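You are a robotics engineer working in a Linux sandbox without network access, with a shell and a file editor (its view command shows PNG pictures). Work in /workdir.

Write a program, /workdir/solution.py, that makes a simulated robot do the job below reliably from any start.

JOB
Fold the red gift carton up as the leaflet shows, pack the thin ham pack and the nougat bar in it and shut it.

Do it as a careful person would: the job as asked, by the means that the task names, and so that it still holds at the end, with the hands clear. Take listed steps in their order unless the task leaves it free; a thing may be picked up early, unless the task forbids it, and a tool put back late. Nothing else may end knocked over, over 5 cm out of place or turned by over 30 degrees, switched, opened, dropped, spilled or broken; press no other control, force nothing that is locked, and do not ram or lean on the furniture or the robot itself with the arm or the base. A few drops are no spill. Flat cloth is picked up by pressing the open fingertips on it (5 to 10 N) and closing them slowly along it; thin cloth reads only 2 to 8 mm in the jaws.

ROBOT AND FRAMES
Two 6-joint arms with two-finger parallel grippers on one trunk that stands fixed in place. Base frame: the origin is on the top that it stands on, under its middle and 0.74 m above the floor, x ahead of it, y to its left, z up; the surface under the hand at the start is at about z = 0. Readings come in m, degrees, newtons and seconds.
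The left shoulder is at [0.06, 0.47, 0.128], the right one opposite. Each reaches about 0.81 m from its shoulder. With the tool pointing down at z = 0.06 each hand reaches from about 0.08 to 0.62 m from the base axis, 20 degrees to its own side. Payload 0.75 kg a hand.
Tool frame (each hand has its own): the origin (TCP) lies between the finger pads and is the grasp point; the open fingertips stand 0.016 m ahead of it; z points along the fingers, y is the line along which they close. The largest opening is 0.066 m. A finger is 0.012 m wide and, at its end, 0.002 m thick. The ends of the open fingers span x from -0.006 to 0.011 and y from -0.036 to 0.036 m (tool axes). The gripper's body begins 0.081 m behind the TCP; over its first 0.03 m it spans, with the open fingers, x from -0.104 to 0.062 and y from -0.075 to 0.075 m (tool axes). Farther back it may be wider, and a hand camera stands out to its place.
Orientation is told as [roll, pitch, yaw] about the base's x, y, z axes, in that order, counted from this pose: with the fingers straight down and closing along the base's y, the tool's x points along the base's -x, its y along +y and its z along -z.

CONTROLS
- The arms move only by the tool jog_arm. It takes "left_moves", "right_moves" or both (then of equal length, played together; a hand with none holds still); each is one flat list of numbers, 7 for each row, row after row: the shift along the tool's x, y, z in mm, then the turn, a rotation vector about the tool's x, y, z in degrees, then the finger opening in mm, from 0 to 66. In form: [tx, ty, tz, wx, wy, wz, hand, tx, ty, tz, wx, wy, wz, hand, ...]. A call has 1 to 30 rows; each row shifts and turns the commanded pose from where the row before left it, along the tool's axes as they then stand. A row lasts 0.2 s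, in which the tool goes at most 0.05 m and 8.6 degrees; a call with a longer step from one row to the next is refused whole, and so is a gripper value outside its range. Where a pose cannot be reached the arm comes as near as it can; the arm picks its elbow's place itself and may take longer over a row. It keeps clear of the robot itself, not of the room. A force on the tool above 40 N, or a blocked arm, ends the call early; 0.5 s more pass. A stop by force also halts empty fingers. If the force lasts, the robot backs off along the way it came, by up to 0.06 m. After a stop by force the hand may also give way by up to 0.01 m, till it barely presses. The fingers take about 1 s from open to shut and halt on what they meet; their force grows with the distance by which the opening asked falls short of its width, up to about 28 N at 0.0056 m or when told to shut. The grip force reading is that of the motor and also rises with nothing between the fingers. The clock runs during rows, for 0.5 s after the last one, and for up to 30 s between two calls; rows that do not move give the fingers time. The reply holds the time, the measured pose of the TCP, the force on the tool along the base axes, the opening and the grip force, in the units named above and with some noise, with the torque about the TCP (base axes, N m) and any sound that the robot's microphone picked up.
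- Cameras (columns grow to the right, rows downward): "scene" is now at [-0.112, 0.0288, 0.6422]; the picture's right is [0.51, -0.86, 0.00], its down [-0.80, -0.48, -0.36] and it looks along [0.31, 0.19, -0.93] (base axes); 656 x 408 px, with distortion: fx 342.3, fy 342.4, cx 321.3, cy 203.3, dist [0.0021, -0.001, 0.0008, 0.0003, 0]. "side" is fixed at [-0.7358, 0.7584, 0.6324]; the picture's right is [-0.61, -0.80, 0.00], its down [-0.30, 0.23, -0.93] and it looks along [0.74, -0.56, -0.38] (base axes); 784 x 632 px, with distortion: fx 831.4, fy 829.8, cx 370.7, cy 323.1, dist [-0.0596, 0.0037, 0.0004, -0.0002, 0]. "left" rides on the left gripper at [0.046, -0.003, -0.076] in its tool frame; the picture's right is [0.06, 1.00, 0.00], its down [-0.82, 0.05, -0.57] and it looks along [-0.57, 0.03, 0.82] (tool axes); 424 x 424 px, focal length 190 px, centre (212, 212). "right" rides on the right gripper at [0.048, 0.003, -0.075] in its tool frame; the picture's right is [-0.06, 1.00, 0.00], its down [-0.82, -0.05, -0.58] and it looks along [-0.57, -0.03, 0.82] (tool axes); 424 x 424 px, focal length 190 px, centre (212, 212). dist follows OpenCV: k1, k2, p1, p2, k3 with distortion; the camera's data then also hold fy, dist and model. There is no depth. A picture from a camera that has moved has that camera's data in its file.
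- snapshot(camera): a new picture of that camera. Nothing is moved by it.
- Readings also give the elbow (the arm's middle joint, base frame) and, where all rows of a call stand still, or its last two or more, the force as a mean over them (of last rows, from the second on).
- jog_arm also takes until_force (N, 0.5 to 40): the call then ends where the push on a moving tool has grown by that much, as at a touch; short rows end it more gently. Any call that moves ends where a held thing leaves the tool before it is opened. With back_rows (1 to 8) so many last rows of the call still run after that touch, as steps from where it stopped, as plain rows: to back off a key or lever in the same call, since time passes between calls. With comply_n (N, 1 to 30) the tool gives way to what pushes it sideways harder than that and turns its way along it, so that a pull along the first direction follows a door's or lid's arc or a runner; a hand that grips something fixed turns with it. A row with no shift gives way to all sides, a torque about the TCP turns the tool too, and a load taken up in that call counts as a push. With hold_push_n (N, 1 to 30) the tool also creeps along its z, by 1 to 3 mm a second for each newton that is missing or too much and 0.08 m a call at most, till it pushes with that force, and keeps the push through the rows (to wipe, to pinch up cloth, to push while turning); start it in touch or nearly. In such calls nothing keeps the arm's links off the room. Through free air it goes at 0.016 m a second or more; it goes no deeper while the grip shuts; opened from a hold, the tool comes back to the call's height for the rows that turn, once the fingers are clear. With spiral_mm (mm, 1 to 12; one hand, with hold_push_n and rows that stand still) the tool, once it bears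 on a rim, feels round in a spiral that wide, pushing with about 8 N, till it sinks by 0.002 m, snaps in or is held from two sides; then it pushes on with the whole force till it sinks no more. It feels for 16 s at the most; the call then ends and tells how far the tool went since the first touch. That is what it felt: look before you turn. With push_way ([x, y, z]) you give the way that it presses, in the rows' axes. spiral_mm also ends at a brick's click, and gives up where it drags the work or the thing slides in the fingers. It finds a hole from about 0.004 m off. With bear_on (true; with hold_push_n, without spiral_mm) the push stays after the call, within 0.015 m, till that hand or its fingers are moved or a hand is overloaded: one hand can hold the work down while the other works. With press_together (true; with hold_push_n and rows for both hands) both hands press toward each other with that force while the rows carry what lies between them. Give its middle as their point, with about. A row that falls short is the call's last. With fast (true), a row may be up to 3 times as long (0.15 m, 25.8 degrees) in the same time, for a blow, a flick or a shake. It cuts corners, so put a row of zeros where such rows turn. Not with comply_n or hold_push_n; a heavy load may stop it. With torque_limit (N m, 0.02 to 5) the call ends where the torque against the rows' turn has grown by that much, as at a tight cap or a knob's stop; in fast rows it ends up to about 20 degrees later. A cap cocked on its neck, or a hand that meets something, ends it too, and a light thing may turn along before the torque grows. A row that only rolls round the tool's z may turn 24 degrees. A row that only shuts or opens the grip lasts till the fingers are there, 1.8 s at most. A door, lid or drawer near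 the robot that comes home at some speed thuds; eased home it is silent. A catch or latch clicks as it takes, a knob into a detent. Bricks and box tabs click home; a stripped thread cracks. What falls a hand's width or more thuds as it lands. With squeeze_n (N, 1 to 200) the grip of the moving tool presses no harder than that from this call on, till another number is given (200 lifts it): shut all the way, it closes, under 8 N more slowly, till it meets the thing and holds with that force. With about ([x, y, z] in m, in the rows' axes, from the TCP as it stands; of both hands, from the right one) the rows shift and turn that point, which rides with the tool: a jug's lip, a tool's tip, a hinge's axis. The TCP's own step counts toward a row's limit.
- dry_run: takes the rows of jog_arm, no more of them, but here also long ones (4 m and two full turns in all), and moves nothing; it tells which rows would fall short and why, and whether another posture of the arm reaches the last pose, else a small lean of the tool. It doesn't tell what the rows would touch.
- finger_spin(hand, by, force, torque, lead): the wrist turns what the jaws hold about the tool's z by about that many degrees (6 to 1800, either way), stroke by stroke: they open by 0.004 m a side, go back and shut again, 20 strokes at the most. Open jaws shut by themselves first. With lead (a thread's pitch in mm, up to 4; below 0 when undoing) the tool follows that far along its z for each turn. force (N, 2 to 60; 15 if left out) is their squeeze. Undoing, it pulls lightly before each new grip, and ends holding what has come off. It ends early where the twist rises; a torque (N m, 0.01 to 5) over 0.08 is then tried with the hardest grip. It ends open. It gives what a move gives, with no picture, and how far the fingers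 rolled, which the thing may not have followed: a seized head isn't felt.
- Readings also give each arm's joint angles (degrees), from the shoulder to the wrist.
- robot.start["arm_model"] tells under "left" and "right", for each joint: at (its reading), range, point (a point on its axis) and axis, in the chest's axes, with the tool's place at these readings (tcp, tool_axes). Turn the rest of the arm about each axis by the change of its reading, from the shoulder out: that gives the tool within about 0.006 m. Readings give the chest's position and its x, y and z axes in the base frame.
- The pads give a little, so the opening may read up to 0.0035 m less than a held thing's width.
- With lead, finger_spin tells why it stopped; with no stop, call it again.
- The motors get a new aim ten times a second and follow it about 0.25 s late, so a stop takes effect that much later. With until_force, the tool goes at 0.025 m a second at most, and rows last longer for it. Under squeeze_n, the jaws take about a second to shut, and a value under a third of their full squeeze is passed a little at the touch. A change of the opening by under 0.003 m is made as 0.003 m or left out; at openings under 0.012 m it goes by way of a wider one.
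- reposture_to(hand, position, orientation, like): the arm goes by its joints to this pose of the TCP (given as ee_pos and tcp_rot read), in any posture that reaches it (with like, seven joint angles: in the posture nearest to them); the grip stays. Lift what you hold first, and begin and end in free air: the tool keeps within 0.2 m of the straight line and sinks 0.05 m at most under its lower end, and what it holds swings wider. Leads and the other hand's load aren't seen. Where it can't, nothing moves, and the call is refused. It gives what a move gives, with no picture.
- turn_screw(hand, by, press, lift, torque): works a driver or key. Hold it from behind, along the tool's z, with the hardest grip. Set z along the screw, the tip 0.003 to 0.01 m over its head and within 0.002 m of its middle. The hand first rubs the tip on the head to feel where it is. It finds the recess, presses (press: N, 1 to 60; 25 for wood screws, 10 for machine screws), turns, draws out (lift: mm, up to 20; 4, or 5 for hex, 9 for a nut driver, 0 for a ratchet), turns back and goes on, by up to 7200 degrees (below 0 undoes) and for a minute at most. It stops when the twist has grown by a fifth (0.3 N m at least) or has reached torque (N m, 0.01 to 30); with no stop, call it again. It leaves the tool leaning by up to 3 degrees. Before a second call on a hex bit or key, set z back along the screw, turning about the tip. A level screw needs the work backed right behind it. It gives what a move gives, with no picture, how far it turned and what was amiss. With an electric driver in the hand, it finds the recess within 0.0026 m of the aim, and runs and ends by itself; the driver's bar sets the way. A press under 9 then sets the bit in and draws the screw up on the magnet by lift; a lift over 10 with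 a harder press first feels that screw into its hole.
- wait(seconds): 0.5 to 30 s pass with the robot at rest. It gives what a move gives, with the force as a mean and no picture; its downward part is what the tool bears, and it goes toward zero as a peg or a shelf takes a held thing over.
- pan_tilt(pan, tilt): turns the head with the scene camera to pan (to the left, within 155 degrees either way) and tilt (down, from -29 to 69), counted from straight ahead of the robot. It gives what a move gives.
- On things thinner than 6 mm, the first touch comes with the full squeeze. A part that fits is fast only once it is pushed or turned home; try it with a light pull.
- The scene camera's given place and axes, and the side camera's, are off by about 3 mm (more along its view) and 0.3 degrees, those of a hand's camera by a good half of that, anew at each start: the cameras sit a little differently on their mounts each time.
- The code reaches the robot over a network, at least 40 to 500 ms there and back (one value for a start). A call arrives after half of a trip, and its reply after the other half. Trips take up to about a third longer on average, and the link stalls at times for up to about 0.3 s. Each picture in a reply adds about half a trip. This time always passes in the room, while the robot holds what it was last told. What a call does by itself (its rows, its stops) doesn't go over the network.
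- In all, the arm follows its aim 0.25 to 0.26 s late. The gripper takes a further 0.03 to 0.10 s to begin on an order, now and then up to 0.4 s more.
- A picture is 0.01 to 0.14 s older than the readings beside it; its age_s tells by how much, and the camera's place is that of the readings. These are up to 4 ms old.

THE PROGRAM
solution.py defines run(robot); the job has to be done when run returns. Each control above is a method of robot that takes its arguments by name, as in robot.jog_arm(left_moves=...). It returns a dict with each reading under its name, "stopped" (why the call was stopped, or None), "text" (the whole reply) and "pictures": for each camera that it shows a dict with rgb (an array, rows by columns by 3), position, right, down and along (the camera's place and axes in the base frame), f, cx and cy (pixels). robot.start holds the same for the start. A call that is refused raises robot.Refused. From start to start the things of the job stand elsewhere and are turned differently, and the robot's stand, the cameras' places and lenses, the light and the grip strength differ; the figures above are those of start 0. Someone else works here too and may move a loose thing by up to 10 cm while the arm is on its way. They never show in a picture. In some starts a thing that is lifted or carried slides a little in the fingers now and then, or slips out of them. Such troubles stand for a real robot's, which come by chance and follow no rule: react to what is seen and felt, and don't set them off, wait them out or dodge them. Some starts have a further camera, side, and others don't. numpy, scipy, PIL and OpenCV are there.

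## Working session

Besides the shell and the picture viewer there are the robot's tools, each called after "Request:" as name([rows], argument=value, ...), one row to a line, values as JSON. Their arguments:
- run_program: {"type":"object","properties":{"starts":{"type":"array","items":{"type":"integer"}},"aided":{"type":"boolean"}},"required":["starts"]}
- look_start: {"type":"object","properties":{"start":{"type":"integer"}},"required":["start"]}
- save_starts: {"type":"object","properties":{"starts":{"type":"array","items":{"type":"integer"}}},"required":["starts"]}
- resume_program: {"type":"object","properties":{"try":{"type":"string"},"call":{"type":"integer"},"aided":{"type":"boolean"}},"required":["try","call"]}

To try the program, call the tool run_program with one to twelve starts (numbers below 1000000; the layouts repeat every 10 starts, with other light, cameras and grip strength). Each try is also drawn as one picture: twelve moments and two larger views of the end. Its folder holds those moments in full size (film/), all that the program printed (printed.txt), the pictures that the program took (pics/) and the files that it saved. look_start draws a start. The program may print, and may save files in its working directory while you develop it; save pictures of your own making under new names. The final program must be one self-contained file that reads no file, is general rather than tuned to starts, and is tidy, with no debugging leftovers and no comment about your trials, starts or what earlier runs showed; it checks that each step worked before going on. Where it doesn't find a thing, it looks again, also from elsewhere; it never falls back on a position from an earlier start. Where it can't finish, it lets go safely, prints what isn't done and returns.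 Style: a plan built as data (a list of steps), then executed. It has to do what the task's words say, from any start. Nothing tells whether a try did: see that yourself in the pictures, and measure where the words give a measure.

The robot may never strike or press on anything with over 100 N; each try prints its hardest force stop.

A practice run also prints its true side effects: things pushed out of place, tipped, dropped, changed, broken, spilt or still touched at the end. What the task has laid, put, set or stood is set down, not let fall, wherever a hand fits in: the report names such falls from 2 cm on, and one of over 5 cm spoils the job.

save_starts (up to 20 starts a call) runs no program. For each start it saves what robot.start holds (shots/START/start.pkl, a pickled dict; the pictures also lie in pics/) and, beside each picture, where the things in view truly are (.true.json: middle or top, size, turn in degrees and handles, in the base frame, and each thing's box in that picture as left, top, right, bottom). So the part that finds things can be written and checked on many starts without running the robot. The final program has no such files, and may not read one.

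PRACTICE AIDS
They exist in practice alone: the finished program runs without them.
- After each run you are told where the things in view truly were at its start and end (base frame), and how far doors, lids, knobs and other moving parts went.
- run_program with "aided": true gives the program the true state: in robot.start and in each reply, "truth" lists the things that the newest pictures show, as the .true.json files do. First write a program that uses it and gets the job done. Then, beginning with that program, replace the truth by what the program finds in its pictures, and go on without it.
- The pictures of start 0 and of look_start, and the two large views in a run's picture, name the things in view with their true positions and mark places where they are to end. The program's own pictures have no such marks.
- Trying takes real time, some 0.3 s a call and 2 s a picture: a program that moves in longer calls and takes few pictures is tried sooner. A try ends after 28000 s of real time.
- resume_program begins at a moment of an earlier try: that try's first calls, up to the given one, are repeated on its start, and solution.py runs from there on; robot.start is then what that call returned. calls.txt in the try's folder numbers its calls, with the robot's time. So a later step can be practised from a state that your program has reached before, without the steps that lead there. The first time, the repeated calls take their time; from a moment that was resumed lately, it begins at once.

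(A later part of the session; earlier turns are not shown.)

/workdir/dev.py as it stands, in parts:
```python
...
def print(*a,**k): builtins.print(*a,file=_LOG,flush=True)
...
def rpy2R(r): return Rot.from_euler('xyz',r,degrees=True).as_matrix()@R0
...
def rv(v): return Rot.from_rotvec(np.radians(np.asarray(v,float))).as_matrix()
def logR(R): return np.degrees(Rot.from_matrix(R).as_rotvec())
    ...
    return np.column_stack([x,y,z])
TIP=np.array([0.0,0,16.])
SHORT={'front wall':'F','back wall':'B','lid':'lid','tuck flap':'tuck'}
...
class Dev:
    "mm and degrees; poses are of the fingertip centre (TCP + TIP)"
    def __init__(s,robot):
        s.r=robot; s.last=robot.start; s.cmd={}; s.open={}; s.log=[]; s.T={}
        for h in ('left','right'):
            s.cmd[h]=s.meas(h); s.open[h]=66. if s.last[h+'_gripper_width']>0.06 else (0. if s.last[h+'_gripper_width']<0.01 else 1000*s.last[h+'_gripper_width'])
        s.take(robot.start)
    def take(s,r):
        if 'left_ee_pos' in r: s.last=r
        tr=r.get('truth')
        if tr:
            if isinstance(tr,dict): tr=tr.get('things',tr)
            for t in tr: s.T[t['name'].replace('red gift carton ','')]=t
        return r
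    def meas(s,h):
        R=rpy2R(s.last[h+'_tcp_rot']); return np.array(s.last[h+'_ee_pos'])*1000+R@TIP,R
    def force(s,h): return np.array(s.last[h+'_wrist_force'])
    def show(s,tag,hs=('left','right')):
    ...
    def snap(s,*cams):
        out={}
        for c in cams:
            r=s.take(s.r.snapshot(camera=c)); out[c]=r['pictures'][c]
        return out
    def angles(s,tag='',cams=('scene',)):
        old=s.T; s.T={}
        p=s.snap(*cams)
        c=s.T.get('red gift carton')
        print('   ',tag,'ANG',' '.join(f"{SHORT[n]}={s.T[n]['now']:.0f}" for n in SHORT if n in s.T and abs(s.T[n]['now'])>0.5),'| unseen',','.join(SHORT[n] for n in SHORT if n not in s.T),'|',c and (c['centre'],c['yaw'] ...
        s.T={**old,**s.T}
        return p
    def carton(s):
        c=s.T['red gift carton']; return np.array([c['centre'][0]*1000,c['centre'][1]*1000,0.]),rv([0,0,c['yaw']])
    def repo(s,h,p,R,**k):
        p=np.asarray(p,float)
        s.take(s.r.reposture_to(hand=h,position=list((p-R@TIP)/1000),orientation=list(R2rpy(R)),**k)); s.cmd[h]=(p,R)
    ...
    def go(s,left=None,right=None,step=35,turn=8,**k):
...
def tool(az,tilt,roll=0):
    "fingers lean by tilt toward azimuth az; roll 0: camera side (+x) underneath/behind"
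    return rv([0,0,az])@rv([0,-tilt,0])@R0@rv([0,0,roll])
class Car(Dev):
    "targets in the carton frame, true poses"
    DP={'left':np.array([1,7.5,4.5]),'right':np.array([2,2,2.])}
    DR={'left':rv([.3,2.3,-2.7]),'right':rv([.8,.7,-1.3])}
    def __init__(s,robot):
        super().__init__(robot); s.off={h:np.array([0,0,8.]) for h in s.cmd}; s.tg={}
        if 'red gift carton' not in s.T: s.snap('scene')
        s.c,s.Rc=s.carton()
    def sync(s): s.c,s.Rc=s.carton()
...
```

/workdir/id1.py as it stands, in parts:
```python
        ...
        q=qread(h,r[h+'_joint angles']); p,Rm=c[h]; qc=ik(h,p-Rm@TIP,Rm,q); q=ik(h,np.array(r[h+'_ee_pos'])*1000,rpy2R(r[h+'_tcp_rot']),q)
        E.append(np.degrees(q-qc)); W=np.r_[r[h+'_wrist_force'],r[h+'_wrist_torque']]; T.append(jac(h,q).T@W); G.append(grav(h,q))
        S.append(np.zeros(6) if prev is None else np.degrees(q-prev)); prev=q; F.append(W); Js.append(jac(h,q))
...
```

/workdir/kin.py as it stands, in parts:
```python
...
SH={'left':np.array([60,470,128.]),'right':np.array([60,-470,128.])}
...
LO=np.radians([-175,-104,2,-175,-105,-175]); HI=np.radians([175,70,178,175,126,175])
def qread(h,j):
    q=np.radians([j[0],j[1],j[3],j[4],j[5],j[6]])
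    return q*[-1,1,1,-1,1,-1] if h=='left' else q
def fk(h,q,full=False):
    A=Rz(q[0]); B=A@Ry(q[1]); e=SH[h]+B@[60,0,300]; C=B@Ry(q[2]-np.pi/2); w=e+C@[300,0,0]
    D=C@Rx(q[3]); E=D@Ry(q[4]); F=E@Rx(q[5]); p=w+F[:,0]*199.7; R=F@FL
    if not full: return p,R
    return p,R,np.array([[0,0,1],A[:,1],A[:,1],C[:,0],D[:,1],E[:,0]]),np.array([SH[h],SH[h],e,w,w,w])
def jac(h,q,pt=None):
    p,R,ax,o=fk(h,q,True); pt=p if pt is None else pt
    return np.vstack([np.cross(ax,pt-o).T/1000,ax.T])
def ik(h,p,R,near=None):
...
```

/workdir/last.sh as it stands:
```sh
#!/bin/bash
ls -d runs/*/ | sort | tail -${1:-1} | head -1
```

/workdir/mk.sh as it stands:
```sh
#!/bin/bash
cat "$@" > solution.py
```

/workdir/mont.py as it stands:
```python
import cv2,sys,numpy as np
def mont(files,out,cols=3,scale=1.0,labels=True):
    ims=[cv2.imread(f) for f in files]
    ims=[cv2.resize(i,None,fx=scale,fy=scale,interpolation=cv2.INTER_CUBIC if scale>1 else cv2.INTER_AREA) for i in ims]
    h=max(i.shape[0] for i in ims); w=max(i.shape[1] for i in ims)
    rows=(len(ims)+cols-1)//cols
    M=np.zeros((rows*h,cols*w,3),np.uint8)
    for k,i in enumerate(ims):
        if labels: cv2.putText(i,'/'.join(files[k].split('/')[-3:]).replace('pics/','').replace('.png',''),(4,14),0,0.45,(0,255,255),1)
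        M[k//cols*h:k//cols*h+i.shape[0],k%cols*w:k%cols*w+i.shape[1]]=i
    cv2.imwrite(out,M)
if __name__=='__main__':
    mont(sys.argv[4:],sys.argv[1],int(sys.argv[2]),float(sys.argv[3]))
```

```bash
cd /workdir
cat > dev2.py <<'E'
FR=np.radians([.36,.52,.5,.13,.08,.33]); KQ=np.array([100,240,130,40,60,12.])
class Car(Dev):
    "targets in the carton frame, true poses of the fingertip"
    DP={'left':np.array([1,7.5,2.]),'right':np.array([2,2,2.])}
    DR={'left':rv([.3,2.3,-2.7]),'right':rv([.8,.7,-1.3])}
    def __init__(s,robot):
        super().__init__(robot); s.tg={}
        if 'red gift carton' not in s.T: s.snap('scene')
        s.sync(); s.sag={h:np.radians([0,.7,.5,0,.1,0]) for h in s.cmd}; s.dir={h:np.zeros(6) for h in s.cmd}; s.qt={h:s.q(h) for h in s.cmd}
        s.F={h:np.zeros(3) for h in s.cmd}
        for h in s.cmd: s.tg[h]=s.pose(h)
    def sync(s):
        old={h:(s.c+s.Rc@p,s.Rc@R) for h,(p,R) in s.tg.items()}
        s.c,s.Rc=s.carton()
        T=s.T
        for h,(p,R) in old.items(): s.tg[h]=(s.Rc.T@(p-s.c),s.Rc.T@R)
    def q(s,h): return ik(h,np.array(s.last[h+'_ee_pos'])*1000,rpy2R(s.last[h+'_tcp_rot']),qread(h,s.last[h+'_joint angles']))
    def w(s,h,p,R): return s.c+s.Rc@np.asarray(p,float)-s.DP[h],s.DR[h].T@s.Rc@R
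    def pose(s,h):
        p,R=s.meas(h); return s.Rc.T@(p+s.DP[h]-s.c),s.Rc.T@s.DR[h]@R
    def at(s,h): return s.pose(h)[0]
    def resync(s):
        "after a resume: make the commanded pose known"
        for h in s.cmd:
            p,R=s.meas(h); q=s.q(h)-s.sag[h]; p,R=fk(h,q); s.repo(h,p+R@TIP,R,like=list(s.last[h+'_joint angles']))
    def plan(s,h,way,step,turn):
        p0,Ra=s.tg[h]; o0=s.open[h]; F0=s.F[h]; out=[]; q=s.qt[h]; dr=s.dir[h]
        for w in way:
            w=w if isinstance(w,dict) else dict(zip(('p','R','o','n','F'),w))
            p1=p0 if w.get('p') is None else np.asarray(w['p'],float); Rb=Ra if w.get('R') is None else w['R']; o1=o0 if w.get('o') is None else w['o']; F1=F0 if w.get('F') is None else np.asarray(w['F'],float)
            d=logR(Ra.T@Rb); n=w.get('n') or max(1,int(np.ceil(max(np.linalg.norm(p1-p0)/step,np.linalg.norm(d)/turn)-1e-6)))
            for i in range(1,n+1):
                pw,Rw=s.w(h,p0+(p1-p0)*i/n,Ra@rv(d*i/n)); q1=ik(h,pw-Rw@TIP,Rw,q)
                if q1 is None or (q1<LO+.03).any() or (q1>HI-.03).any() or np.abs(q1-q).max()>.7: raise RuntimeError(f'unreachable {h} {p1} {None if q1 is None else np.degrees(q1)} from {np.degrees(q)}')
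                dr=np.clip(dr+(q1-q)/np.radians(.08),-1,1); q=q1
                tau=jac(h,q,pw)[:3].T@(s.Rc@(F0+(F1-F0)*i/n))
                p,R=fk(h,q-s.sag[h]+FR*dr+tau/KQ); out.append((p+R@TIP,R,o0+(o1-o0)*i/n if w.get('n') else o1,1))
            p0,Ra,o0,F0=p1,Rb,o1,F1
        s.tg[h]=(p0,Ra); s.qt[h]=q; s.dir[h]=dr; s.F[h]=F0
        return out
    def mv(s,left=None,right=None,fix=0,tag=None,step=28,turn=6,**k):
        A={h:s.plan(h,w,step,turn) for h,w in (('left',left),('right',right)) if w}
        r=s.go(**A,**k)
        for i in range(fix):
            B={}
            for h in A:
                if np.any(s.F[h]) or np.linalg.norm(s.tg[h][0]-s.at(h))<1.0: continue
                e=s.qt[h]-s.q(h); nd=np.where(np.abs(e)>np.radians(.07),np.sign(e),s.dir[h])
                s.sag[h]=s.sag[h]-e*np.where(np.abs(e)>np.radians(.07),1,0); s.dir[h]=nd
                B[h]=s.plan(h,[{}],step,turn)
            if not B: break
            r=s.go(**B)
        if tag: s.rep(tag,list(A))
        return r
    def rep(s,tag,hs=('left','right')):
        o=f"{tag} t={s.last['time_s']}"
        for h in hs: o+=f" | {h[0]} tg{s.tg[h][0]} e{s.at(h)-s.tg[h][0]} F{s.Rc.T@s.force(h)}"+(f" w{1000*s.last[h+'_gripper_width']:.1f}" if s.open[h]>0 or s.last[h+'_gripper_width']>0.0005 else '')
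        print(o,*[l for l in s.last['text'].split('\n') if not l.startswith(('left_','right_','chest','head','time_s')) and 'joints allow' not in l and 'stops so' not in l])
E
python3 - <<'E'
s=open('/workdir/dev.py').read()
s=s[:s.index('class Car(Dev)')].replace("TIP=np.array([0.0,0,16.])","TIP=np.array([3.0,0,16.])")
s=s.replace("'| unseen',','.join(SHORT[n] for n in SHORT if n not in s.T),","'| unseen',','.join(SHORT[n] for n in SHORT if n not in s.T) if s.verb else '',").replace("    def __init__(s,robot):\n        s.r=robot;","    verb=True\n    def __init__(s,robot):\n        s.r=robot;")
open('/workdir/dev.py','w').write(s)
E
cat > e2.py <<'E'
def run(robot):
    d=Car(robot); d.take(robot.pan_tilt(pan=0,tilt=58))
    L=tool(0,25); R=tool(180,45,-70)
    R=tool(180,45,0)
    d.mv(left=[([-40,0,120],L,0)],right=[([205,20,120],R,0)])
    d.mv(left=[([-40,0,20],)],right=[([205,20,20],)],fix=3,tag='above')
    for z in (12,9,7,5,3):
        d.mv(left=[([-40,0,z+2],)],right=[([205,20,z],)],tag='down')
    d.mv(left=[dict(F=[0,0,-8],n=3)],tag='press')
    for x,z in ((200,3),(196,3),(192,4),(189,6),(187,9),(186,13),(184,18),(180,23),(170,28),(150,30)):
        d.mv(right=[([x,20,z],)],tag='up'); d.angles()
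    d.snap('side','right')
E
./mk.sh kin.py dev.py dev2.py e2.py
```

```text
(no output)
```

Request:
run_program(starts=[0], aided=true)

```text
start 0: the program ran to its end; ended at 31 s after 34 calls; force stops 0; side effects: gift is still touched; picture: runs/008_start0/film.png
truly, at the start (base frame, m): red gift carton middle [0.316, 0.006, 0.002], turned -80.0 degrees; thin ham pack middle [0.217, 0.285, 0.009], turned -9.0 degrees; red gift carton inside top [0.32, 0.006, 0.003], turned -80.0 degrees; nougat bar middle [0.104, -0.055, 0.008], turned 67.0 degrees; red gift carton right outer wall middle [0.336, -0.105, 0.002], turned to -0.0 degrees (shut 90.0, open 0.0); red gift carton right wall top middle [0.341, -0.135, 0.002], turned to -0.0 degrees (shut 90.0, open 0.0); red gift carton right inner wall middle [0.346, -0.163, 0.002], turned to -0.0 degrees (shut 90.0, open 0.0); red gift carton right back ear middle [0.401, -0.082, 0.002], turned to 0.0 degrees (shut 90.0, open 0.0); red gift carton right front ear middle [0.267, -0.106, 0.002], turned to -0.0 degrees (shut 90.0, open 0.0); red gift carton back wall middle [0.385, 0.018, 0.002], turned to -0.0 degrees (shut 90.0, open 0.0); red gift carton front wall middle [0.247, -0.007, 0.002], turned to 0.0 degrees (shut 90.0, open 0.0); gift box leaflet middle [0.626, 0.24, 0.133], turned -75.0 degrees; red gift carton right lid wing middle [0.469, -0.062, 0.002], turned to 0.0 degrees (shut 90.0, open 0.0); red gift carton lid middle [0.452, 0.03, 0.002], turned to -0.0 degrees (shut 90.0, open 0.0); red gift carton left inner wall middle [0.286, 0.174, 0.002], turned to -0.0 degrees (shut 90.0, open 0.0); red gift carton left lid wing middle [0.435, 0.122, 0.002], turned to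 0.0 degrees (shut 90.0, open 0.0)
truly, at the end (base frame, m): red gift carton middle [0.317, 0.005, 0.002], turned -80.0 degrees; thin ham pack middle [0.217, 0.285, 0.009], turned -9.0 degrees; red gift carton inside top [0.32, 0.006, 0.003], turned -80.0 degrees; nougat bar middle [0.104, -0.055, 0.008], turned 67.0 degrees; red gift carton right inner wall middle [0.347, -0.164, 0.002], turned to -0.0 degrees (shut 90.0, open 0.0); red gift carton right wall top middle [0.342, -0.135, 0.002], turned to -0.0 degrees (shut 90.0, open 0.0); red gift carton right outer wall middle [0.337, -0.106, 0.002], turned to 0.0 degrees (shut 90.0, open 0.0); red gift carton left outer wall middle [0.296, 0.116, 0.002], turned to 0.0 degrees (shut 90.0, open 0.0); red gift carton back wall middle [0.386, 0.018, 0.002], turned to 0.0 degrees (shut 90.0, open 0.0); red gift carton left back ear middle [0.366, 0.116, 0.002], turned to 0.0 degrees (shut 90.0, open 0.0); red gift carton front wall middle [0.248, -0.008, 0.002], turned to 0.0 degrees (shut 90.0, open 0.0); red gift carton right back ear middle [0.402, -0.082, 0.002], turned to 0.0 degrees (shut 90.0, open 0.0); red gift carton left front ear middle [0.231, 0.092, 0.002], turned to 0.0 degrees (shut 90.0, open 0.0); red gift carton left wall top middle [0.291, 0.145, 0.002], turned to -0.0 degrees (shut 90.0, open 0.0); red gift carton right front ear middle [0.267, -0.107, 0.002], turned to -0.0 degrees (shut 90.0, open 0.0); red gift carton left inner wall middle [0.286, 0.174, 0.002], turned to -0.0 degrees (shut 90.0, open 0.0)
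truly, parts that move: red gift carton right outer wall turns from 90 (shut) to 0 (open) degrees: -0 at the start, -0 to -0 on the way, 0 at the end; red gift carton right wall top turns from 90 (shut) to 0 (open) degrees: -0 at the start, -0 to -0 on the way, -0 at the end; red gift carton right inner wall turns from 90 (shut) to 0 (open) degrees: -0 at the start, -0 to -0 on the way, -0 at the end; red gift carton right back ear turns from 90 (shut) to 0 (open) degrees: 0 at the start, 0 to 0 on the way, 0 at the end; red gift carton right front ear turns from 90 (shut) to 0 (open) degrees: -0 at the start, -0 to -0 on the way, -0 at the end; red gift carton back wall turns from 90 (shut) to 0 (open) degrees: -0 at the start, -0 to -0 on the way, 0 at the end; red gift carton front wall turns from 90 (shut) to 0 (open) degrees: 0 at the start, 0 to 0 on the way, 0 at the end; red gift carton right lid wing turns from 90 (shut) to 0 (open) degrees: 0 at the start, 0 to 0 on the way, 0 at the end
```

```bash
cd /workdir; cat $(./last.sh)log.txt
```

```text
above t=10.6 | l tg[-40.   0.  20.] e[1.2 1.9 1.5] F[ 0.  -0.4 -1.8] | r tg[205.  20.  20.] e[0.7 0.2 0.7] F[ 0.9 -0.9 -3. ]
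down t=11.5 | l tg[-40.   0.  14.] e[0.9 3.2 2.3] F[0.7 1.1 1.3] | r tg[205.  20.  12.] e[-0.8 -0.6  3.4] F[0.6 0.8 2. ]
down t=12.5 | l tg[-40.   0.  11.] e[0.6 3.5 2.3] F[1.  0.3 1.9] | r tg[205.  20.   9.] e[-1.1 -1.2  1.5] F[0.5 0.6 1.8]
down t=13.5 | l tg[-40.   0.   9.] e[-0.1  3.1  2.3] F[0.2 0.1 1.4] | r tg[205.  20.   7.] e[-1.2 -0.9  1.8] F[1.5 0.  3. ]
down t=14.5 | l tg[-40.   0.   7.] e[0.  3.  3.2] F[-0.8 -0.3  4.8] | r tg[205.  20.   5.] e[-1.4 -0.9  2.1] F[-1.  -0.2  1.3]
down t=15.4 | l tg[-40.   0.   5.] e[0.3 3.2 5.2] F[-0.4 -1.   5.7] | r tg[205.  20.   3.] e[-1.6 -0.7  3. ] F[ 2.6 -1.   5.2]
press t=16.8 | l tg[-40.   0.   5.] e[0.6 2.9 5. ] F[ 2.5  0.2 15.4]
up t=17.8 | r tg[200.  20.   3.] e[1.7 1.2 3.3] F[ 4.7 -4.1  4.5]
     ANG  | unseen tuck,Lw,Rfe,Rw | ([0.316, 0.005, 0.002], -80.0, 0)
up t=19.1 | r tg[196.  20.   3.] e[2.1 2.3 2.7] F[ 5.2 -3.4  3. ]
     ANG  | unseen lid,tuck,Lw,Rw | ([0.316, 0.005, 0.002], -80.0, 0)
up t=20.5 | r tg[192.  20.   4.] e[0.8 1.5 2.4] F[ 4.3 -5.   0.7]
     ANG  | unseen lid,tuck,Lw,Rw | ([0.316, 0.005, 0.002], -80.0, 0)
up t=21.8 | r tg[189.  20.   6.] e[3.3 1.9 1. ] F[ 1.5 -1.  -1.1]
     ANG  | unseen lid,tuck,Lw,Rw | ([0.317, 0.005, 0.002], -80.0, 0)
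up t=23.3 | r tg[187.  20.   9.] e[1.3 0.8 0.2] F[ 0.2 -0.4 -1.7]
     ANG  | unseen lid,tuck,Lw,Rw | ([0.317, 0.005, 0.002], -80.0, 0)
up t=24.6 | r tg[186.  20.  13.] e[-0.4  1.1  0.5] F[ 1.  -0.1 -2.5]
     ANG  | unseen lid,tuck,Lw,Rw | ([0.317, 0.005, 0.002], -80.0, 0)
up t=26.0 | r tg[184.  20.  18.] e[ 0.3  0.5 -0.7] F[ 1.4 -0.5 -2.7]
     ANG  | unseen lid,tuck,Lw,Rw | ([0.317, 0.005, 0.002], -80.0, 0)
up t=27.3 | r tg[180.  20.  23.] e[ 1.2 -0.1 -0.7] F[-0.5 -0.1 -2.1]
     ANG  | unseen lid,tuck,Lw,Rw | ([0.317, 0.005, 0.002], -80.0, 0)
up t=28.7 | r tg[170.  20.  28.] e[ 1.  -1.4  0.5] F[ 0.2  0.9 -2.7]
     ANG  | unseen lid,tuck,Lw,Rw | ([0.317, 0.005, 0.002], -80.0, 0)
up t=30.0 | r tg[150.  20.  30.] e[ 0.4 -0.8  3.4] F[ 1.3 -3.4  0.5]
     ANG  | unseen lid,tuck,Lw,Rw | ([0.317, 0.005, 0.002], -80.0, 0)
```

```bash
cd /workdir; cat >> dev2.py <<'E'
def low(p,R,o):
    "waypoint that puts the inner tip edge of the lower finger at p"
    y=R[:,1]*(1 if R[2,1]<0 else -1)
    return dict(p=np.asarray(p,float)-y*o/2,R=R,o=o)
E
cat > e2.py <<'E'
def run(robot):
    d=Car(robot); d.take(robot.pan_tilt(pan=0,tilt=58)); d.verb=False
    L=tool(0,25); R=tool(180,45,-90)
    d.mv(left=[([-40,0,120],L,0)],right=[([205,20,120],R,30)])
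    d.mv(left=[([-40,0,20],)],right=[low([205,20,20],R,30)],fix=3,tag='above')
    for z in (9,5,3,1,-1):
        d.mv(left=[([-40,0,z+6],)],right=[low([205,20,z],R,30)],tag='down')
    d.mv(left=[dict(F=[0,0,-6],n=3)],tag='press')
    for x,z in ((200,-1),(196,-1),(192,-1),(190,1),(188,4),(187,8),(186,13),(184,18),(180,23),(170,28),(150,30)):
        d.mv(right=[low([x,20,z],R,30)],tag='up'); d.angles()
        if x==190: d.snap('right')
    d.snap('side','right')
E
./mk.sh kin.py dev.py dev2.py e2.py
```

```text
(no output)
```

Request:
run_program(starts=[0], aided=true)

```text
start 0: the program ran to its end; ended at 35 s after 37 calls; force stops 0; side effects: gift is still touched; picture: runs/009_start0/film.png
truly, at the start (base frame, m): red gift carton middle [0.316, 0.006, 0.002], turned -80.0 degrees; thin ham pack middle [0.217, 0.285, 0.009], turned -9.0 degrees; red gift carton inside top [0.32, 0.006, 0.003], turned -80.0 degrees; nougat bar middle [0.104, -0.055, 0.008], turned 67.0 degrees; red gift carton right outer wall middle [0.336, -0.105, 0.002], turned to -0.0 degrees (shut 90.0, open 0.0); red gift carton right wall top middle [0.341, -0.135, 0.002], turned to -0.0 degrees (shut 90.0, open 0.0); red gift carton right inner wall middle [0.346, -0.163, 0.002], turned to -0.0 degrees (shut 90.0, open 0.0); red gift carton right back ear middle [0.401, -0.082, 0.002], turned to 0.0 degrees (shut 90.0, open 0.0); red gift carton right front ear middle [0.267, -0.106, 0.002], turned to -0.0 degrees (shut 90.0, open 0.0); red gift carton back wall middle [0.385, 0.018, 0.002], turned to -0.0 degrees (shut 90.0, open 0.0); red gift carton front wall middle [0.247, -0.007, 0.002], turned to 0.0 degrees (shut 90.0, open 0.0); gift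 box leaflet middle [0.626, 0.24, 0.133], turned -75.0 degrees; red gift carton right lid wing middle [0.469, -0.062, 0.002], turned to 0.0 degrees (shut 90.0, open 0.0); red gift carton lid middle [0.452, 0.03, 0.002], turned to -0.0 degrees (shut 90.0, open 0.0); red gift carton left inner wall middle [0.286, 0.174, 0.002], turned to -0.0 degrees (shut 90.0, open 0.0); red gift carton left lid wing middle [0.435, 0.122, 0.002], turned to 0.0 degrees (shut 90.0, open 0.0)
truly, at the end (base frame, m): red gift carton middle [0.317, 0.004, 0.002], turned -80.0 degrees; thin ham pack middle [0.217, 0.285, 0.009], turned -9.0 degrees; red gift carton inside top [0.32, 0.005, 0.003], turned -80.0 degrees; nougat bar middle [0.104, -0.055, 0.008], turned 67.0 degrees; red gift carton right wall top middle [0.342, -0.136, 0.002], turned to -0.0 degrees (shut 90.0, open 0.0); red gift carton right inner wall middle [0.347, -0.164, 0.002], turned to -0.0 degrees (shut 90.0, open 0.0); red gift carton right outer wall middle [0.337, -0.106, 0.002], turned to 0.0 degrees (shut 90.0, open 0.0); red gift carton left outer wall middle [0.296, 0.115, 0.002], turned to 0.0 degrees (shut 90.0, open 0.0); red gift carton back wall middle [0.386, 0.017, 0.002], turned to 0.0 degrees (shut 90.0, open 0.0); red gift carton front wall middle [0.248, -0.008, 0.002], turned to 0.0 degrees (shut 90.0, open 0.0); red gift carton left back ear middle [0.366, 0.116, 0.002], turned to 0.0 degrees (shut 90.0, open 0.0); red gift carton right back ear middle [0.402, -0.083, 0.002], turned to 0.0 degrees (shut 90.0, open 0.0); red gift carton left front ear middle [0.231, 0.092, 0.002], turned to 0.0 degrees (shut 90.0, open 0.0); red gift carton left wall top middle [0.291, 0.145, 0.002], turned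 to -0.0 degrees (shut 90.0, open 0.0); red gift carton right front ear middle [0.267, -0.107, 0.002], turned to -0.0 degrees (shut 90.0, open 0.0); red gift carton left inner wall middle [0.286, 0.173, 0.002], turned to -0.0 degrees (shut 90.0, open 0.0)
truly, parts that move: red gift carton right outer wall turns from 90 (shut) to 0 (open) degrees: -0 at the start, -0 to -0 on the way, 0 at the end; red gift carton right wall top turns from 90 (shut) to 0 (open) degrees: -0 at the start, -0 to -0 on the way, -0 at the end; red gift carton right inner wall turns from 90 (shut) to 0 (open) degrees: -0 at the start, -0 to -0 on the way, -0 at the end; red gift carton right back ear turns from 90 (shut) to 0 (open) degrees: 0 at the start, 0 to 0 on the way, 0 at the end; red gift carton right front ear turns from 90 (shut) to 0 (open) degrees: -0 at the start, -0 to -0 on the way, -0 at the end; red gift carton back wall turns from 90 (shut) to 0 (open) degrees: -0 at the start, -0 to -0 on the way, 0 at the end; red gift carton front wall turns from 90 (shut) to 0 (open) degrees: 0 at the start, 0 to 0 on the way, 0 at the end; red gift carton right lid wing turns from 90 (shut) to 0 (open) degrees: 0 at the start, 0 to 0 on the way, 0 at the end
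```

```bash
cd /workdir; R=$(./last.sh); cat $R/log.txt; python3 mont.py v/a.png 3 1 $(ls $R/pics/*right.png | tail -2) $(ls $R/pics/*side.png | tail -1)
```

```text
above t=12.7 | l tg[-40.   0.  20.] e[ 0.2  0.2 -0. ] F[-3.5 -0.3  0.8] | r tg[194.4  20.   30.6] e[-0.2 -1.   0.1] F[ 0.2 -2.4  0. ] w30.0
down t=13.6 | l tg[-40.   0.  15.] e[ 1.  -0.2  1.3] F[-0.2 -0.2  1.7] | r tg[194.4  20.   19.6] e[-0.  -0.1  3. ] F[-0.2  0.6  1.3] w30.0
down t=14.6 | l tg[-40.   0.  11.] e[ 0.  -0.4  1.3] F[0.1 0.4 1.4] | r tg[194.4  20.   15.6] e[-0.2 -0.   2.2] F[-0.4  1.6  2.3] w30.0
down t=15.5 | l tg[-40.   0.   9.] e[ 0.5 -0.7  1.3] F[-0.9 -0.3  2.6] | r tg[194.4  20.   13.6] e[-0.4  0.2  1.8] F[-0.1  1.   1.1] w30.0
down t=16.5 | l tg[-40.   0.   7.] e[ 1.1 -0.5  3.1] F[-1.  -0.3  5.4] | r tg[194.4  20.   11.6] e[-0.2  0.3  2.1] F[0.8 0.1 2.6] w30.0
down t=17.5 | l tg[-40.   0.   5.] e[ 1.5 -0.5  5. ] F[-1.7  0.5  8.3] | r tg[194.4  20.    9.6] e[-0.3  0.5  3.9] F[ 2.2 -3.   8. ] w29.6
press t=18.9 | l tg[-40.   0.   5.] e[ 2.2 -0.6  5. ] F[ 1.2  2.4 13.3]
up t=19.9 | r tg[189.4  20.    9.6] e[3.9 1.6 4. ] F[ 7.2 -7.3 10.9] w29.6
     ANG  | unseen  | ([0.317, 0.004, 0.002], -80.0, 0)
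up t=21.2 | r tg[185.4  20.    9.6] e[5.  4.  4.3] F[ 3.5 -2.   2.3] w30.0
     ANG  | unseen  | ([0.317, 0.004, 0.002], -80.0, 0)
up t=22.6 | r tg[181.4  20.    9.6] e[4.3 4.5 4. ] F[ 3.9 -3.7  3.9] w30.0
     ANG  | unseen  | ([0.317, 0.004, 0.002], -80.0, 0)
up t=23.9 | r tg[179.4  20.   11.6] e[4.9 5.1 2. ] F[ 3.8 -0.8 -1.4] w30.4
     ANG  | unseen  | ([0.317, 0.004, 0.002], -80.0, 0)
up t=25.7 | r tg[177.4  20.   14.6] e[ 6.7  5.1 -0.8] F[ 5.5 -0.5 -1.6] w30.4
     ANG  | unseen  | ([0.317, 0.004, 0.002], -80.0, 0)
up t=27.0 | r tg[176.4  20.   18.6] e[-0.6  0.  -0.6] F[ 0.6  0.2 -2.7] w30.0
     ANG  | unseen  | ([0.317, 0.004, 0.002], -80.0, 0)
up t=28.4 | r tg[175.4  20.   23.6] e[-0.3  0.3 -1.1] F[ 0.4 -0.5 -2.8] w30.0
     ANG  | unseen  | ([0.317, 0.004, 0.002], -80.0, 0)
up t=29.7 | r tg[173.4  20.   28.6] e[ 0.6 -0.3 -1. ] F[ 0.1 -0.9 -3.6] w30.0
     ANG  | unseen  | ([0.317, 0.004, 0.002], -80.0, 0)
up t=31.1 | r tg[169.4  20.   33.6] e[ 1.2 -0.4  0. ] F[ 1.2 -0.1 -1.9] w30.0
     ANG  | unseen  | ([0.317, 0.004, 0.002], -80.0, 0)
up t=32.5 | r tg[159.4  20.   38.6] e[-0.2 -0.7  1.1] F[ 0.9 -0.6 -1.7] w30.0
     ANG  | unseen  | ([0.317, 0.004, 0.002], -80.0, 0)
up t=33.9 | r tg[139.4  20.   40.6] e[-1.2 -0.7  4.2] F[ 1.3 -3.6  0.5] w30.0
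     ANG  | unseen  | ([0.317, 0.004, 0.002], -80.0, 0)
```

View /workdir/v/a.png

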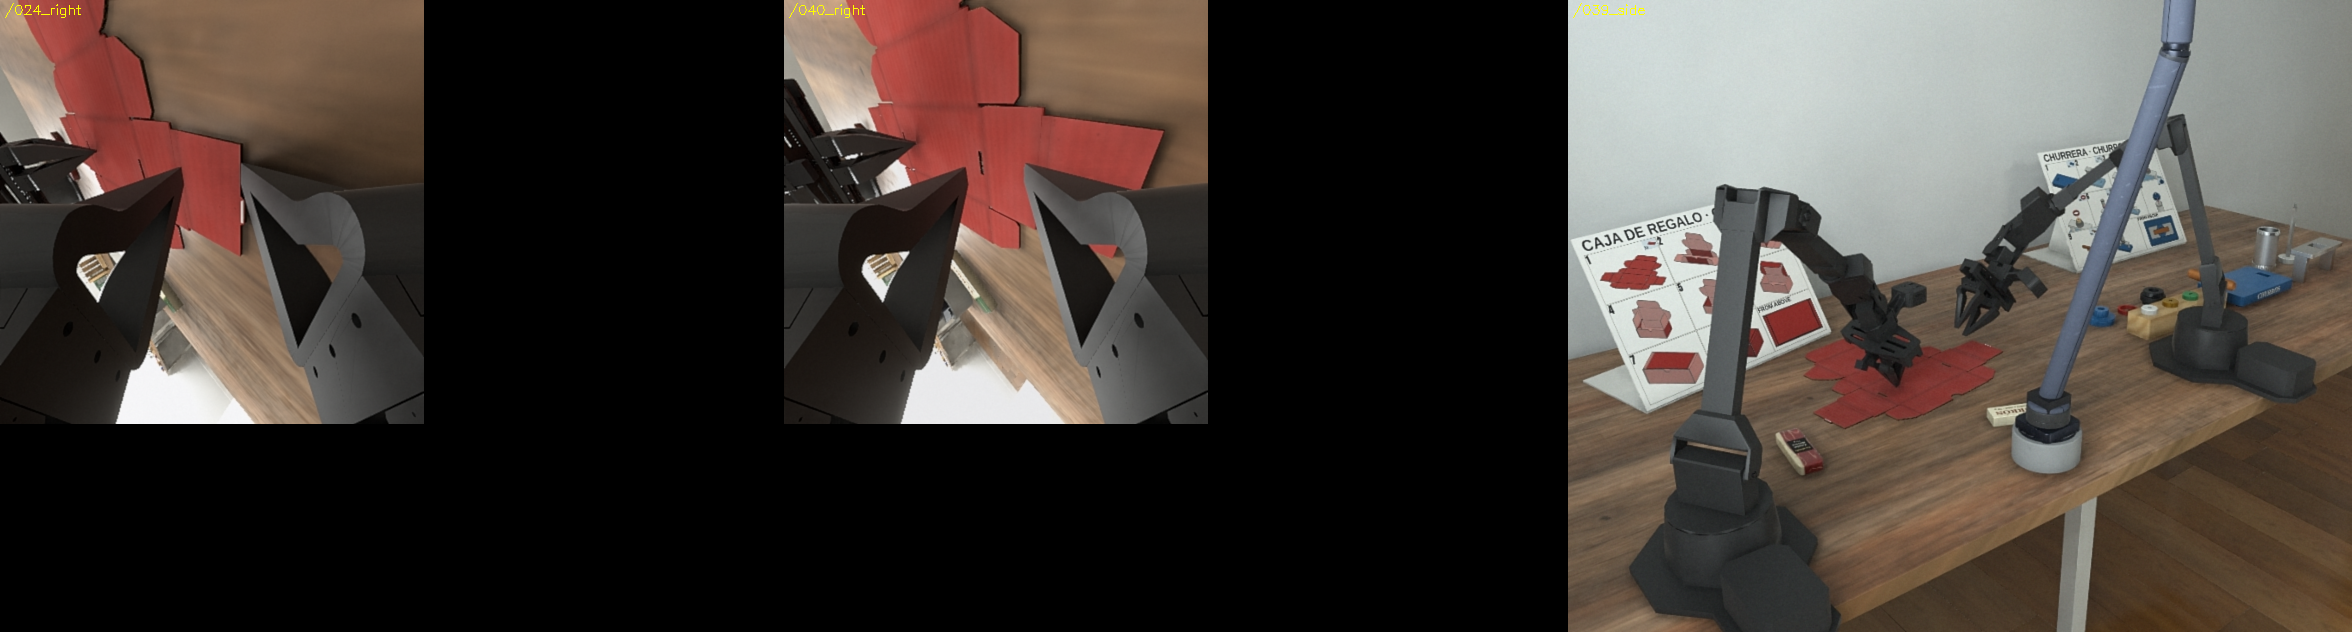

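```bash
cd /workdir
cat > e2.py <<'E'
def run(robot):
    d=Car(robot); d.take(robot.pan_tilt(pan=0,tilt=58)); d.verb=False
    L=tool(0,25)
    d.mv(left=[([-40,0,120],L,0)],right=[([205,20,120],tool(180,20,-90),40)])
    d.mv(left=[([-40,0,20],)],fix=2)
    d.mv(left=[([-40,0,7],),dict(F=[0,0,-8],n=3)],tag='press')
    for tilt,push in ((3,4),(20,4),(20,10),(62,4),(62,10)):
        R=tool(180,tilt,-90); o=40
        d.mv(right=[dict(p=[190,20,110],F=[0,0,0]),dict(R=R)])
        d.mv(right=[low([203,20,15],R,o)],fix=2)
        z=7
        while True:
            d.mv(right=[low([203,20,z],R,o)])
            e=d.at('right')[2]-d.tg['right'][0][2]
            if e>3.2 or z<-8: break
            z-=1.5
        z0=z+e; print('tilt',tilt,push,'touch at',z0)
        d.mv(right=[low([196,20,z0-1.5],R,o)],step=2,tag='in')
        d.mv(right=[dict(F=[-push,0,0],n=4)],tag='push')
        for dz in (1,3,6,10,20):
            d.mv(right=[low([196,20,z0+dz],R,o)],step=1,tag='up')
            if dz in (3,10): d.angles(cams=('right',))
        d.mv(right=[dict(F=[0,0,0]),low([215,20,30],R,o)]); d.angles(); d.sync()
E
./mk.sh kin.py dev.py dev2.py e2.py
```

```text
(no output)
```

Request:
run_program(starts=[0], aided=true)

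```text
start 0: the program crashed; ended at 2 s after 1 calls; force stops 0; side effects: none; picture: runs/010_start0/film.png
truly, at the start (base frame, m): red gift carton middle [0.316, 0.006, 0.002], turned -80.0 degrees; thin ham pack middle [0.217, 0.285, 0.009], turned -9.0 degrees; red gift carton inside top [0.32, 0.006, 0.003], turned -80.0 degrees; nougat bar middle [0.104, -0.055, 0.008], turned 67.0 degrees; red gift carton right outer wall middle [0.336, -0.105, 0.002], turned to -0.0 degrees (shut 90.0, open 0.0); red gift carton right wall top middle [0.341, -0.135, 0.002], turned to -0.0 degrees (shut 90.0, open 0.0); red gift carton right inner wall middle [0.346, -0.163, 0.002], turned to -0.0 degrees (shut 90.0, open 0.0); red gift carton right back ear middle [0.401, -0.082, 0.002], turned to 0.0 degrees (shut 90.0, open 0.0); red gift carton right front ear middle [0.267, -0.106, 0.002], turned to -0.0 degrees (shut 90.0, open 0.0); red gift carton back wall middle [0.385, 0.018, 0.002], turned to -0.0 degrees (shut 90.0, open 0.0); red gift carton front wall middle [0.247, -0.007, 0.002], turned to 0.0 degrees (shut 90.0, open 0.0); gift box leaflet middle [0.626, 0.24, 0.133], turned -75.0 degrees; red gift carton right lid wing middle [0.469, -0.062, 0.002], turned to 0.0 degrees (shut 90.0, open 0.0); red gift carton lid middle [0.452, 0.03, 0.002], turned to -0.0 degrees (shut 90.0, open 0.0); red gift carton left inner wall middle [0.286, 0.174, 0.002], turned to -0.0 degrees (shut 90.0, open 0.0); red gift carton left lid wing middle [0.435, 0.122, 0.002], turned to 0.0 degrees (shut 90.0, open 0.0)
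truly, at the end (base frame, m): red gift carton middle [0.316, 0.006, 0.002], turned -80.0 degrees; thin ham pack middle [0.217, 0.285, 0.009], turned -9.0 degrees; red gift carton inside top [0.32, 0.006, 0.003], turned -80.0 degrees; nougat bar middle [0.104, -0.055, 0.008], turned 67.0 degrees; red gift carton right outer wall middle [0.336, -0.105, 0.002], turned to -0.0 degrees (shut 90.0, open 0.0); red gift carton right wall top middle [0.341, -0.135, 0.002], turned to -0.0 degrees (shut 90.0, open 0.0); red gift carton right inner wall middle [0.346, -0.163, 0.002], turned to -0.0 degrees (shut 90.0, open 0.0); red gift carton right back ear middle [0.401, -0.082, 0.002], turned to 0.0 degrees (shut 90.0, open 0.0); red gift carton right front ear middle [0.267, -0.106, 0.002], turned to -0.0 degrees (shut 90.0, open 0.0); red gift carton back wall middle [0.385, 0.018, 0.002], turned to -0.0 degrees (shut 90.0, open 0.0); red gift carton front wall middle [0.247, -0.007, 0.002], turned to 0.0 degrees (shut 90.0, open 0.0); gift box leaflet middle [0.626, 0.24, 0.133], turned -75.0 degrees; red gift carton right lid wing middle [0.469, -0.062, 0.002], turned to 0.0 degrees (shut 90.0, open 0.0); red gift carton lid middle [0.452, 0.03, 0.002], turned to -0.0 degrees (shut 90.0, open 0.0); red gift carton left inner wall middle [0.286, 0.174, 0.002], turned to -0.0 degrees (shut 90.0, open 0.0); red gift carton left lid wing middle [0.435, 0.122, 0.002], turned to 0.0 degrees (shut 90.0, open 0.0)
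truly, parts that move: red gift carton right outer wall turns from 90 (shut) to 0 (open) degrees: -0 at the start, -0 to -0 on the way, -0 at the end; red gift carton right wall top turns from 90 (shut) to 0 (open) degrees: -0 at the start, -0 to -0 on the way, -0 at the end; red gift carton right inner wall turns from 90 (shut) to 0 (open) degrees: -0 at the start, -0 to -0 on the way, -0 at the end; red gift carton right back ear turns from 90 (shut) to 0 (open) degrees: 0 at the start, 0 to 0 on the way, 0 at the end; red gift carton right front ear turns from 90 (shut) to 0 (open) degrees: -0 at the start, -0 to -0 on the way, -0 at the end; red gift carton back wall turns from 90 (shut) to 0 (open) degrees: -0 at the start, -0 to -0 on the way, -0 at the end; red gift carton front wall turns from 90 (shut) to 0 (open) degrees: 0 at the start, 0 to 0 on the way, 0 at the end; red gift carton right lid wing turns from 90 (shut) to 0 (open) degrees: 0 at the start, 0 to 0 on the way, 0 at the end
Traceback (most recent call last):
  File "solution.py", line 192, in run
    d.mv(left=[([-40,0,120],L,0)],right=[([205,20,120],tool(180,20,-90),40)])
    ~~~~^^^^^^^^^^^^^^^^^^^^^^^^^^^^^^^^^^^^^^^^^^^^^^^^^^^^^^^^^^^^^^^^^^^^^
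  File "solution.py", line 168, in mv
    A={h:s.plan(h,w,step,turn) for h,w in (('left',left),('right',right)) if w}
         ~~~~~~^^^^^^^^^^^^^^^
  File "solution.py", line 160, in plan
    if q1 is None or (q1<LO+.03).any() or (q1>HI-.03).any() or np.abs(q1-q).max()>.7: raise RuntimeError(f'unreachable {h} {p1} {None if q1 is None else np.degrees(q1)} from {np.degrees(q)}')
                                                                                      ^^^^^^^^^^^^^^^^^^^^^^^^^^^^^^^^^^^^^^^^^^^^^^^^^^^^^^^^^^^^^^^^^^^^^^^^^^^^^^^^^^^^^^^^^^^^^^^^^^^^^^^^^
RuntimeError: unreachable right [205.  20. 120.] [ 34.3   9.1  95.8  19.   72.1 173.9] from [ 34.8   9.8  94.1  18.7  73.9 169. ]
```

```bash
cd /workdir; R=$(./last.sh); cut -c1-110 $R/log.txt
```

```text
(no output)
```

```bash
cd /workdir; cat > mock.py <<'E'
"kinematic stand-in: python3 mock.py [start]  (checks solution.py for errors and reach)"
import sys,pickle,json,runpy,os,numpy as np
from kin import *
R0=np.diag([-1.,1,-1])
class Refused(Exception): pass
class Mock:
    Refused=Refused
    def __init__(s,n):
        s.start=pickle.load(open(f'/workdir/shots/{n}/start.pkl','rb')); T={}
        for c in ('scene','left','right','side'):
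            for t in json.load(open(f'/workdir/shots/{n}/pics/000_{c}.true.json'))['things']: T[t['name']]=t
        s.start['truth']=list(T.values()); s.t=0; s.n=0
        s.q={h:qread(h,s.start[h+'_joint angles'])-np.radians([0,.7,.5,0,.1,0]) for h in SH}; s.o={h:66. for h in SH}
    def rep(s):
        s.n+=1; r=dict(stopped=None,text='',pictures={},time_s=round(s.t,1))
        for h in SH:
            q=s.q[h]+np.radians([0,.7,.5,0,.1,0]); p,R=fk(h,q); tip=p+R[:,2]*16; p[2]+=max(0,-tip[2]); r[h+'_ee_pos']=list(p/1000); r[h+'_tcp_rot']=list(Rot.from_matrix(R@R0).as_euler('xyz',degrees=True))
            r[h+'_wrist_force']=[0,0,max(0,-tip[2])*2];r[h+'_wrist_torque']=[0,0,0];r[h+'_gripper_width']=s.o[h]/1000;r[h+'_gripper_force']=0
            r[h+'_joint angles']=list(np.insert(np.degrees(q*([-1,1,1,-1,1,-1] if h=='left' else 1)),2,0))
        return r
    def jog_arm(s,left_moves=None,right_moves=None,**k):
        for h,m in (('left',left_moves),('right',right_moves)):
            if m is None: continue
            m=np.reshape(m,(-1,7)); assert len(m)<=30
            for row in m:
                assert np.linalg.norm(row[:3])<=50 and np.linalg.norm(row[3:6])<=8.6 and 0<=row[6]<=66,(h,row)
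                p,R=fk(h,s.q[h]); q=ik(h,p+R@row[:3],R@Rot.from_rotvec(np.radians(row[3:6])).as_matrix(),s.q[h])
                assert q is not None and (q>=LO).all() and (q<=HI).all(),(h,q)
                s.q[h]=q; s.o[h]=row[6]
        s.t+=.7+.2*len(m); return s.rep()
    def reposture_to(s,hand,position,orientation,like=None):
        q=ik(hand,np.array(position)*1000,Rot.from_euler('xyz',orientation,degrees=True).as_matrix()@R0,None if like is None else qread(hand,like))
        assert q is not None; s.q[hand]=q; return s.rep()
    def snapshot(s,camera): return dict(s.rep(),pictures={camera:s.start['pictures'][camera]},truth=s.start['truth'])
    def pan_tilt(s,**k): return s.rep()
    def wait(s,**k): return s.rep()
    def dry_run(s,**k): return s.rep()
if __name__=='__main__':
    os.makedirs('/tmp/mock',exist_ok=True); os.chdir('/tmp/mock')
    m=Mock(int(sys.argv[1]) if len(sys.argv)>1 else 0)
    try: runpy.run_path('/workdir/solution.py')['run'](m); print('mock ok',m.n,'calls',round(m.t),'s')
    except Exception as e:
        import traceback; tb=traceback.extract_tb(e.__traceback__); print('MOCK FAIL',[(f.name,f.line[:100]) for f in tb[1:3]],repr(e))
E
sed -i 's/,-90)/,90)/g' e2.py; ./mk.sh kin.py dev.py dev2.py e2.py; python3 mock.py
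```

```text
MOCK FAIL [('run', 'd.mv(left=[([-40,0,20],)],fix=2)'), ('mv', 'r=s.go(**A,**k)')] TypeError("object of type 'NoneType' has no len()")
```

```bash
cd /workdir; sed -i 's/s.t+=.7+.2\*len(m)/s.t+=.7+.2*len(left_moves or right_moves)\/7/' mock.py; python3 mock.py
```

```text
mock ok 135 calls 143 s
```

Request:
run_program(starts=[0], aided=true)

```text
start 0: the program ran to its end; ended at 130 s after 106 calls; force stops 0; side effects: gift is still touched; picture: runs/011_start0/film.png
truly, at the start (base frame, m): red gift carton middle [0.316, 0.006, 0.002], turned -80.0 degrees; thin ham pack middle [0.217, 0.285, 0.009], turned -9.0 degrees; red gift carton inside top [0.32, 0.006, 0.003], turned -80.0 degrees; nougat bar middle [0.104, -0.055, 0.008], turned 67.0 degrees; red gift carton right outer wall middle [0.336, -0.105, 0.002], turned to -0.0 degrees (shut 90.0, open 0.0); red gift carton right wall top middle [0.341, -0.135, 0.002], turned to -0.0 degrees (shut 90.0, open 0.0); red gift carton right inner wall middle [0.346, -0.163, 0.002], turned to -0.0 degrees (shut 90.0, open 0.0); red gift carton right back ear middle [0.401, -0.082, 0.002], turned to 0.0 degrees (shut 90.0, open 0.0); red gift carton right front ear middle [0.267, -0.106, 0.002], turned to -0.0 degrees (shut 90.0, open 0.0); red gift carton back wall middle [0.385, 0.018, 0.002], turned to -0.0 degrees (shut 90.0, open 0.0); red gift carton front wall middle [0.247, -0.007, 0.002], turned to 0.0 degrees (shut 90.0, open 0.0); gift box leaflet middle [0.626, 0.24, 0.133], turned -75.0 degrees; red gift carton right lid wing middle [0.469, -0.062, 0.002], turned to 0.0 degrees (shut 90.0, open 0.0); red gift carton lid middle [0.452, 0.03, 0.002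], turned to -0.0 degrees (shut 90.0, open 0.0); red gift carton left inner wall middle [0.286, 0.174, 0.002], turned to -0.0 degrees (shut 90.0, open 0.0); red gift carton left lid wing middle [0.435, 0.122, 0.002], turned to 0.0 degrees (shut 90.0, open 0.0)
truly, at the end (base frame, m): red gift carton middle [0.315, 0.008, 0.002], turned -80.0 degrees; thin ham pack middle [0.217, 0.285, 0.009], turned -9.0 degrees; red gift carton inside top [0.319, 0.009, 0.003], turned -80.0 degrees; nougat bar middle [0.104, -0.055, 0.008], turned 67.0 degrees; red gift carton left outer wall middle [0.295, 0.119, 0.002], turned to 0.0 degrees (shut 90.0, open 0.0); red gift carton right inner wall middle [0.345, -0.161, 0.002], turned to 0.5 degrees (shut 90.0, open 0.0); red gift carton back wall middle [0.384, 0.02, 0.002], turned to 0.0 degrees (shut 90.0, open 0.0); red gift carton left back ear middle [0.364, 0.119, 0.002], turned to 0.0 degrees (shut 90.0, open 0.0); red gift carton front wall middle [0.246, -0.005, 0.002], turned to 0.1 degrees (shut 90.0, open 0.0); red gift carton left front ear middle [0.23, 0.095, 0.002], turned to 0.0 degrees (shut 90.0, open 0.0); red gift carton right wall top middle [0.34, -0.132, 0.002], turned to 0.5 degrees (shut 90.0, open 0.0); red gift carton left wall top middle [0.289, 0.148, 0.002], turned to -0.0 degrees (shut 90.0, open 0.0); red gift carton right outer wall middle [0.335, -0.103, 0.002], turned to 0.0 degrees (shut 90.0, open 0.0); red gift carton left inner wall middle [0.284, 0.176, 0.002], turned to -0.0 degrees (shut 90.0, open 0.0); red gift carton right back ear middle [0.4, -0.079, 0.002], turned to 0.0 degrees (shut 90.0, open 0.0); red gift carton lid middle [0.451, 0.032, 0.002], turned to -0.0 degrees (shut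 90.0, open 0.0)
truly, parts that move: red gift carton right outer wall turns from 90 (shut) to 0 (open) degrees: -0 at the start, -0 to 9.4 on the way, 0 at the end; red gift carton right wall top turns from 90 (shut) to 0 (open) degrees: -0 at the start, -0.2 to 9 on the way, 0.5 at the end; red gift carton right inner wall turns from 90 (shut) to 0 (open) degrees: -0 at the start, -0 to 8.3 on the way, 0.5 at the end; red gift carton right back ear turns from 90 (shut) to 0 (open) degrees: 0 at the start, 0 to 0 on the way, 0 at the end; red gift carton right front ear turns from 90 (shut) to 0 (open) degrees: -0 at the start, -0 to -0 on the way, -0 at the end; red gift carton back wall turns from 90 (shut) to 0 (open) degrees: -0 at the start, -0 to -0 on the way, 0 at the end; red gift carton front wall turns from 90 (shut) to 0 (open) degrees: 0 at the start, 0 to 0.1 on the way, 0.1 at the end; red gift carton right lid wing turns from 90 (shut) to 0 (open) degrees: 0 at the start, 0 to 0 on the way, 0 at the end
```

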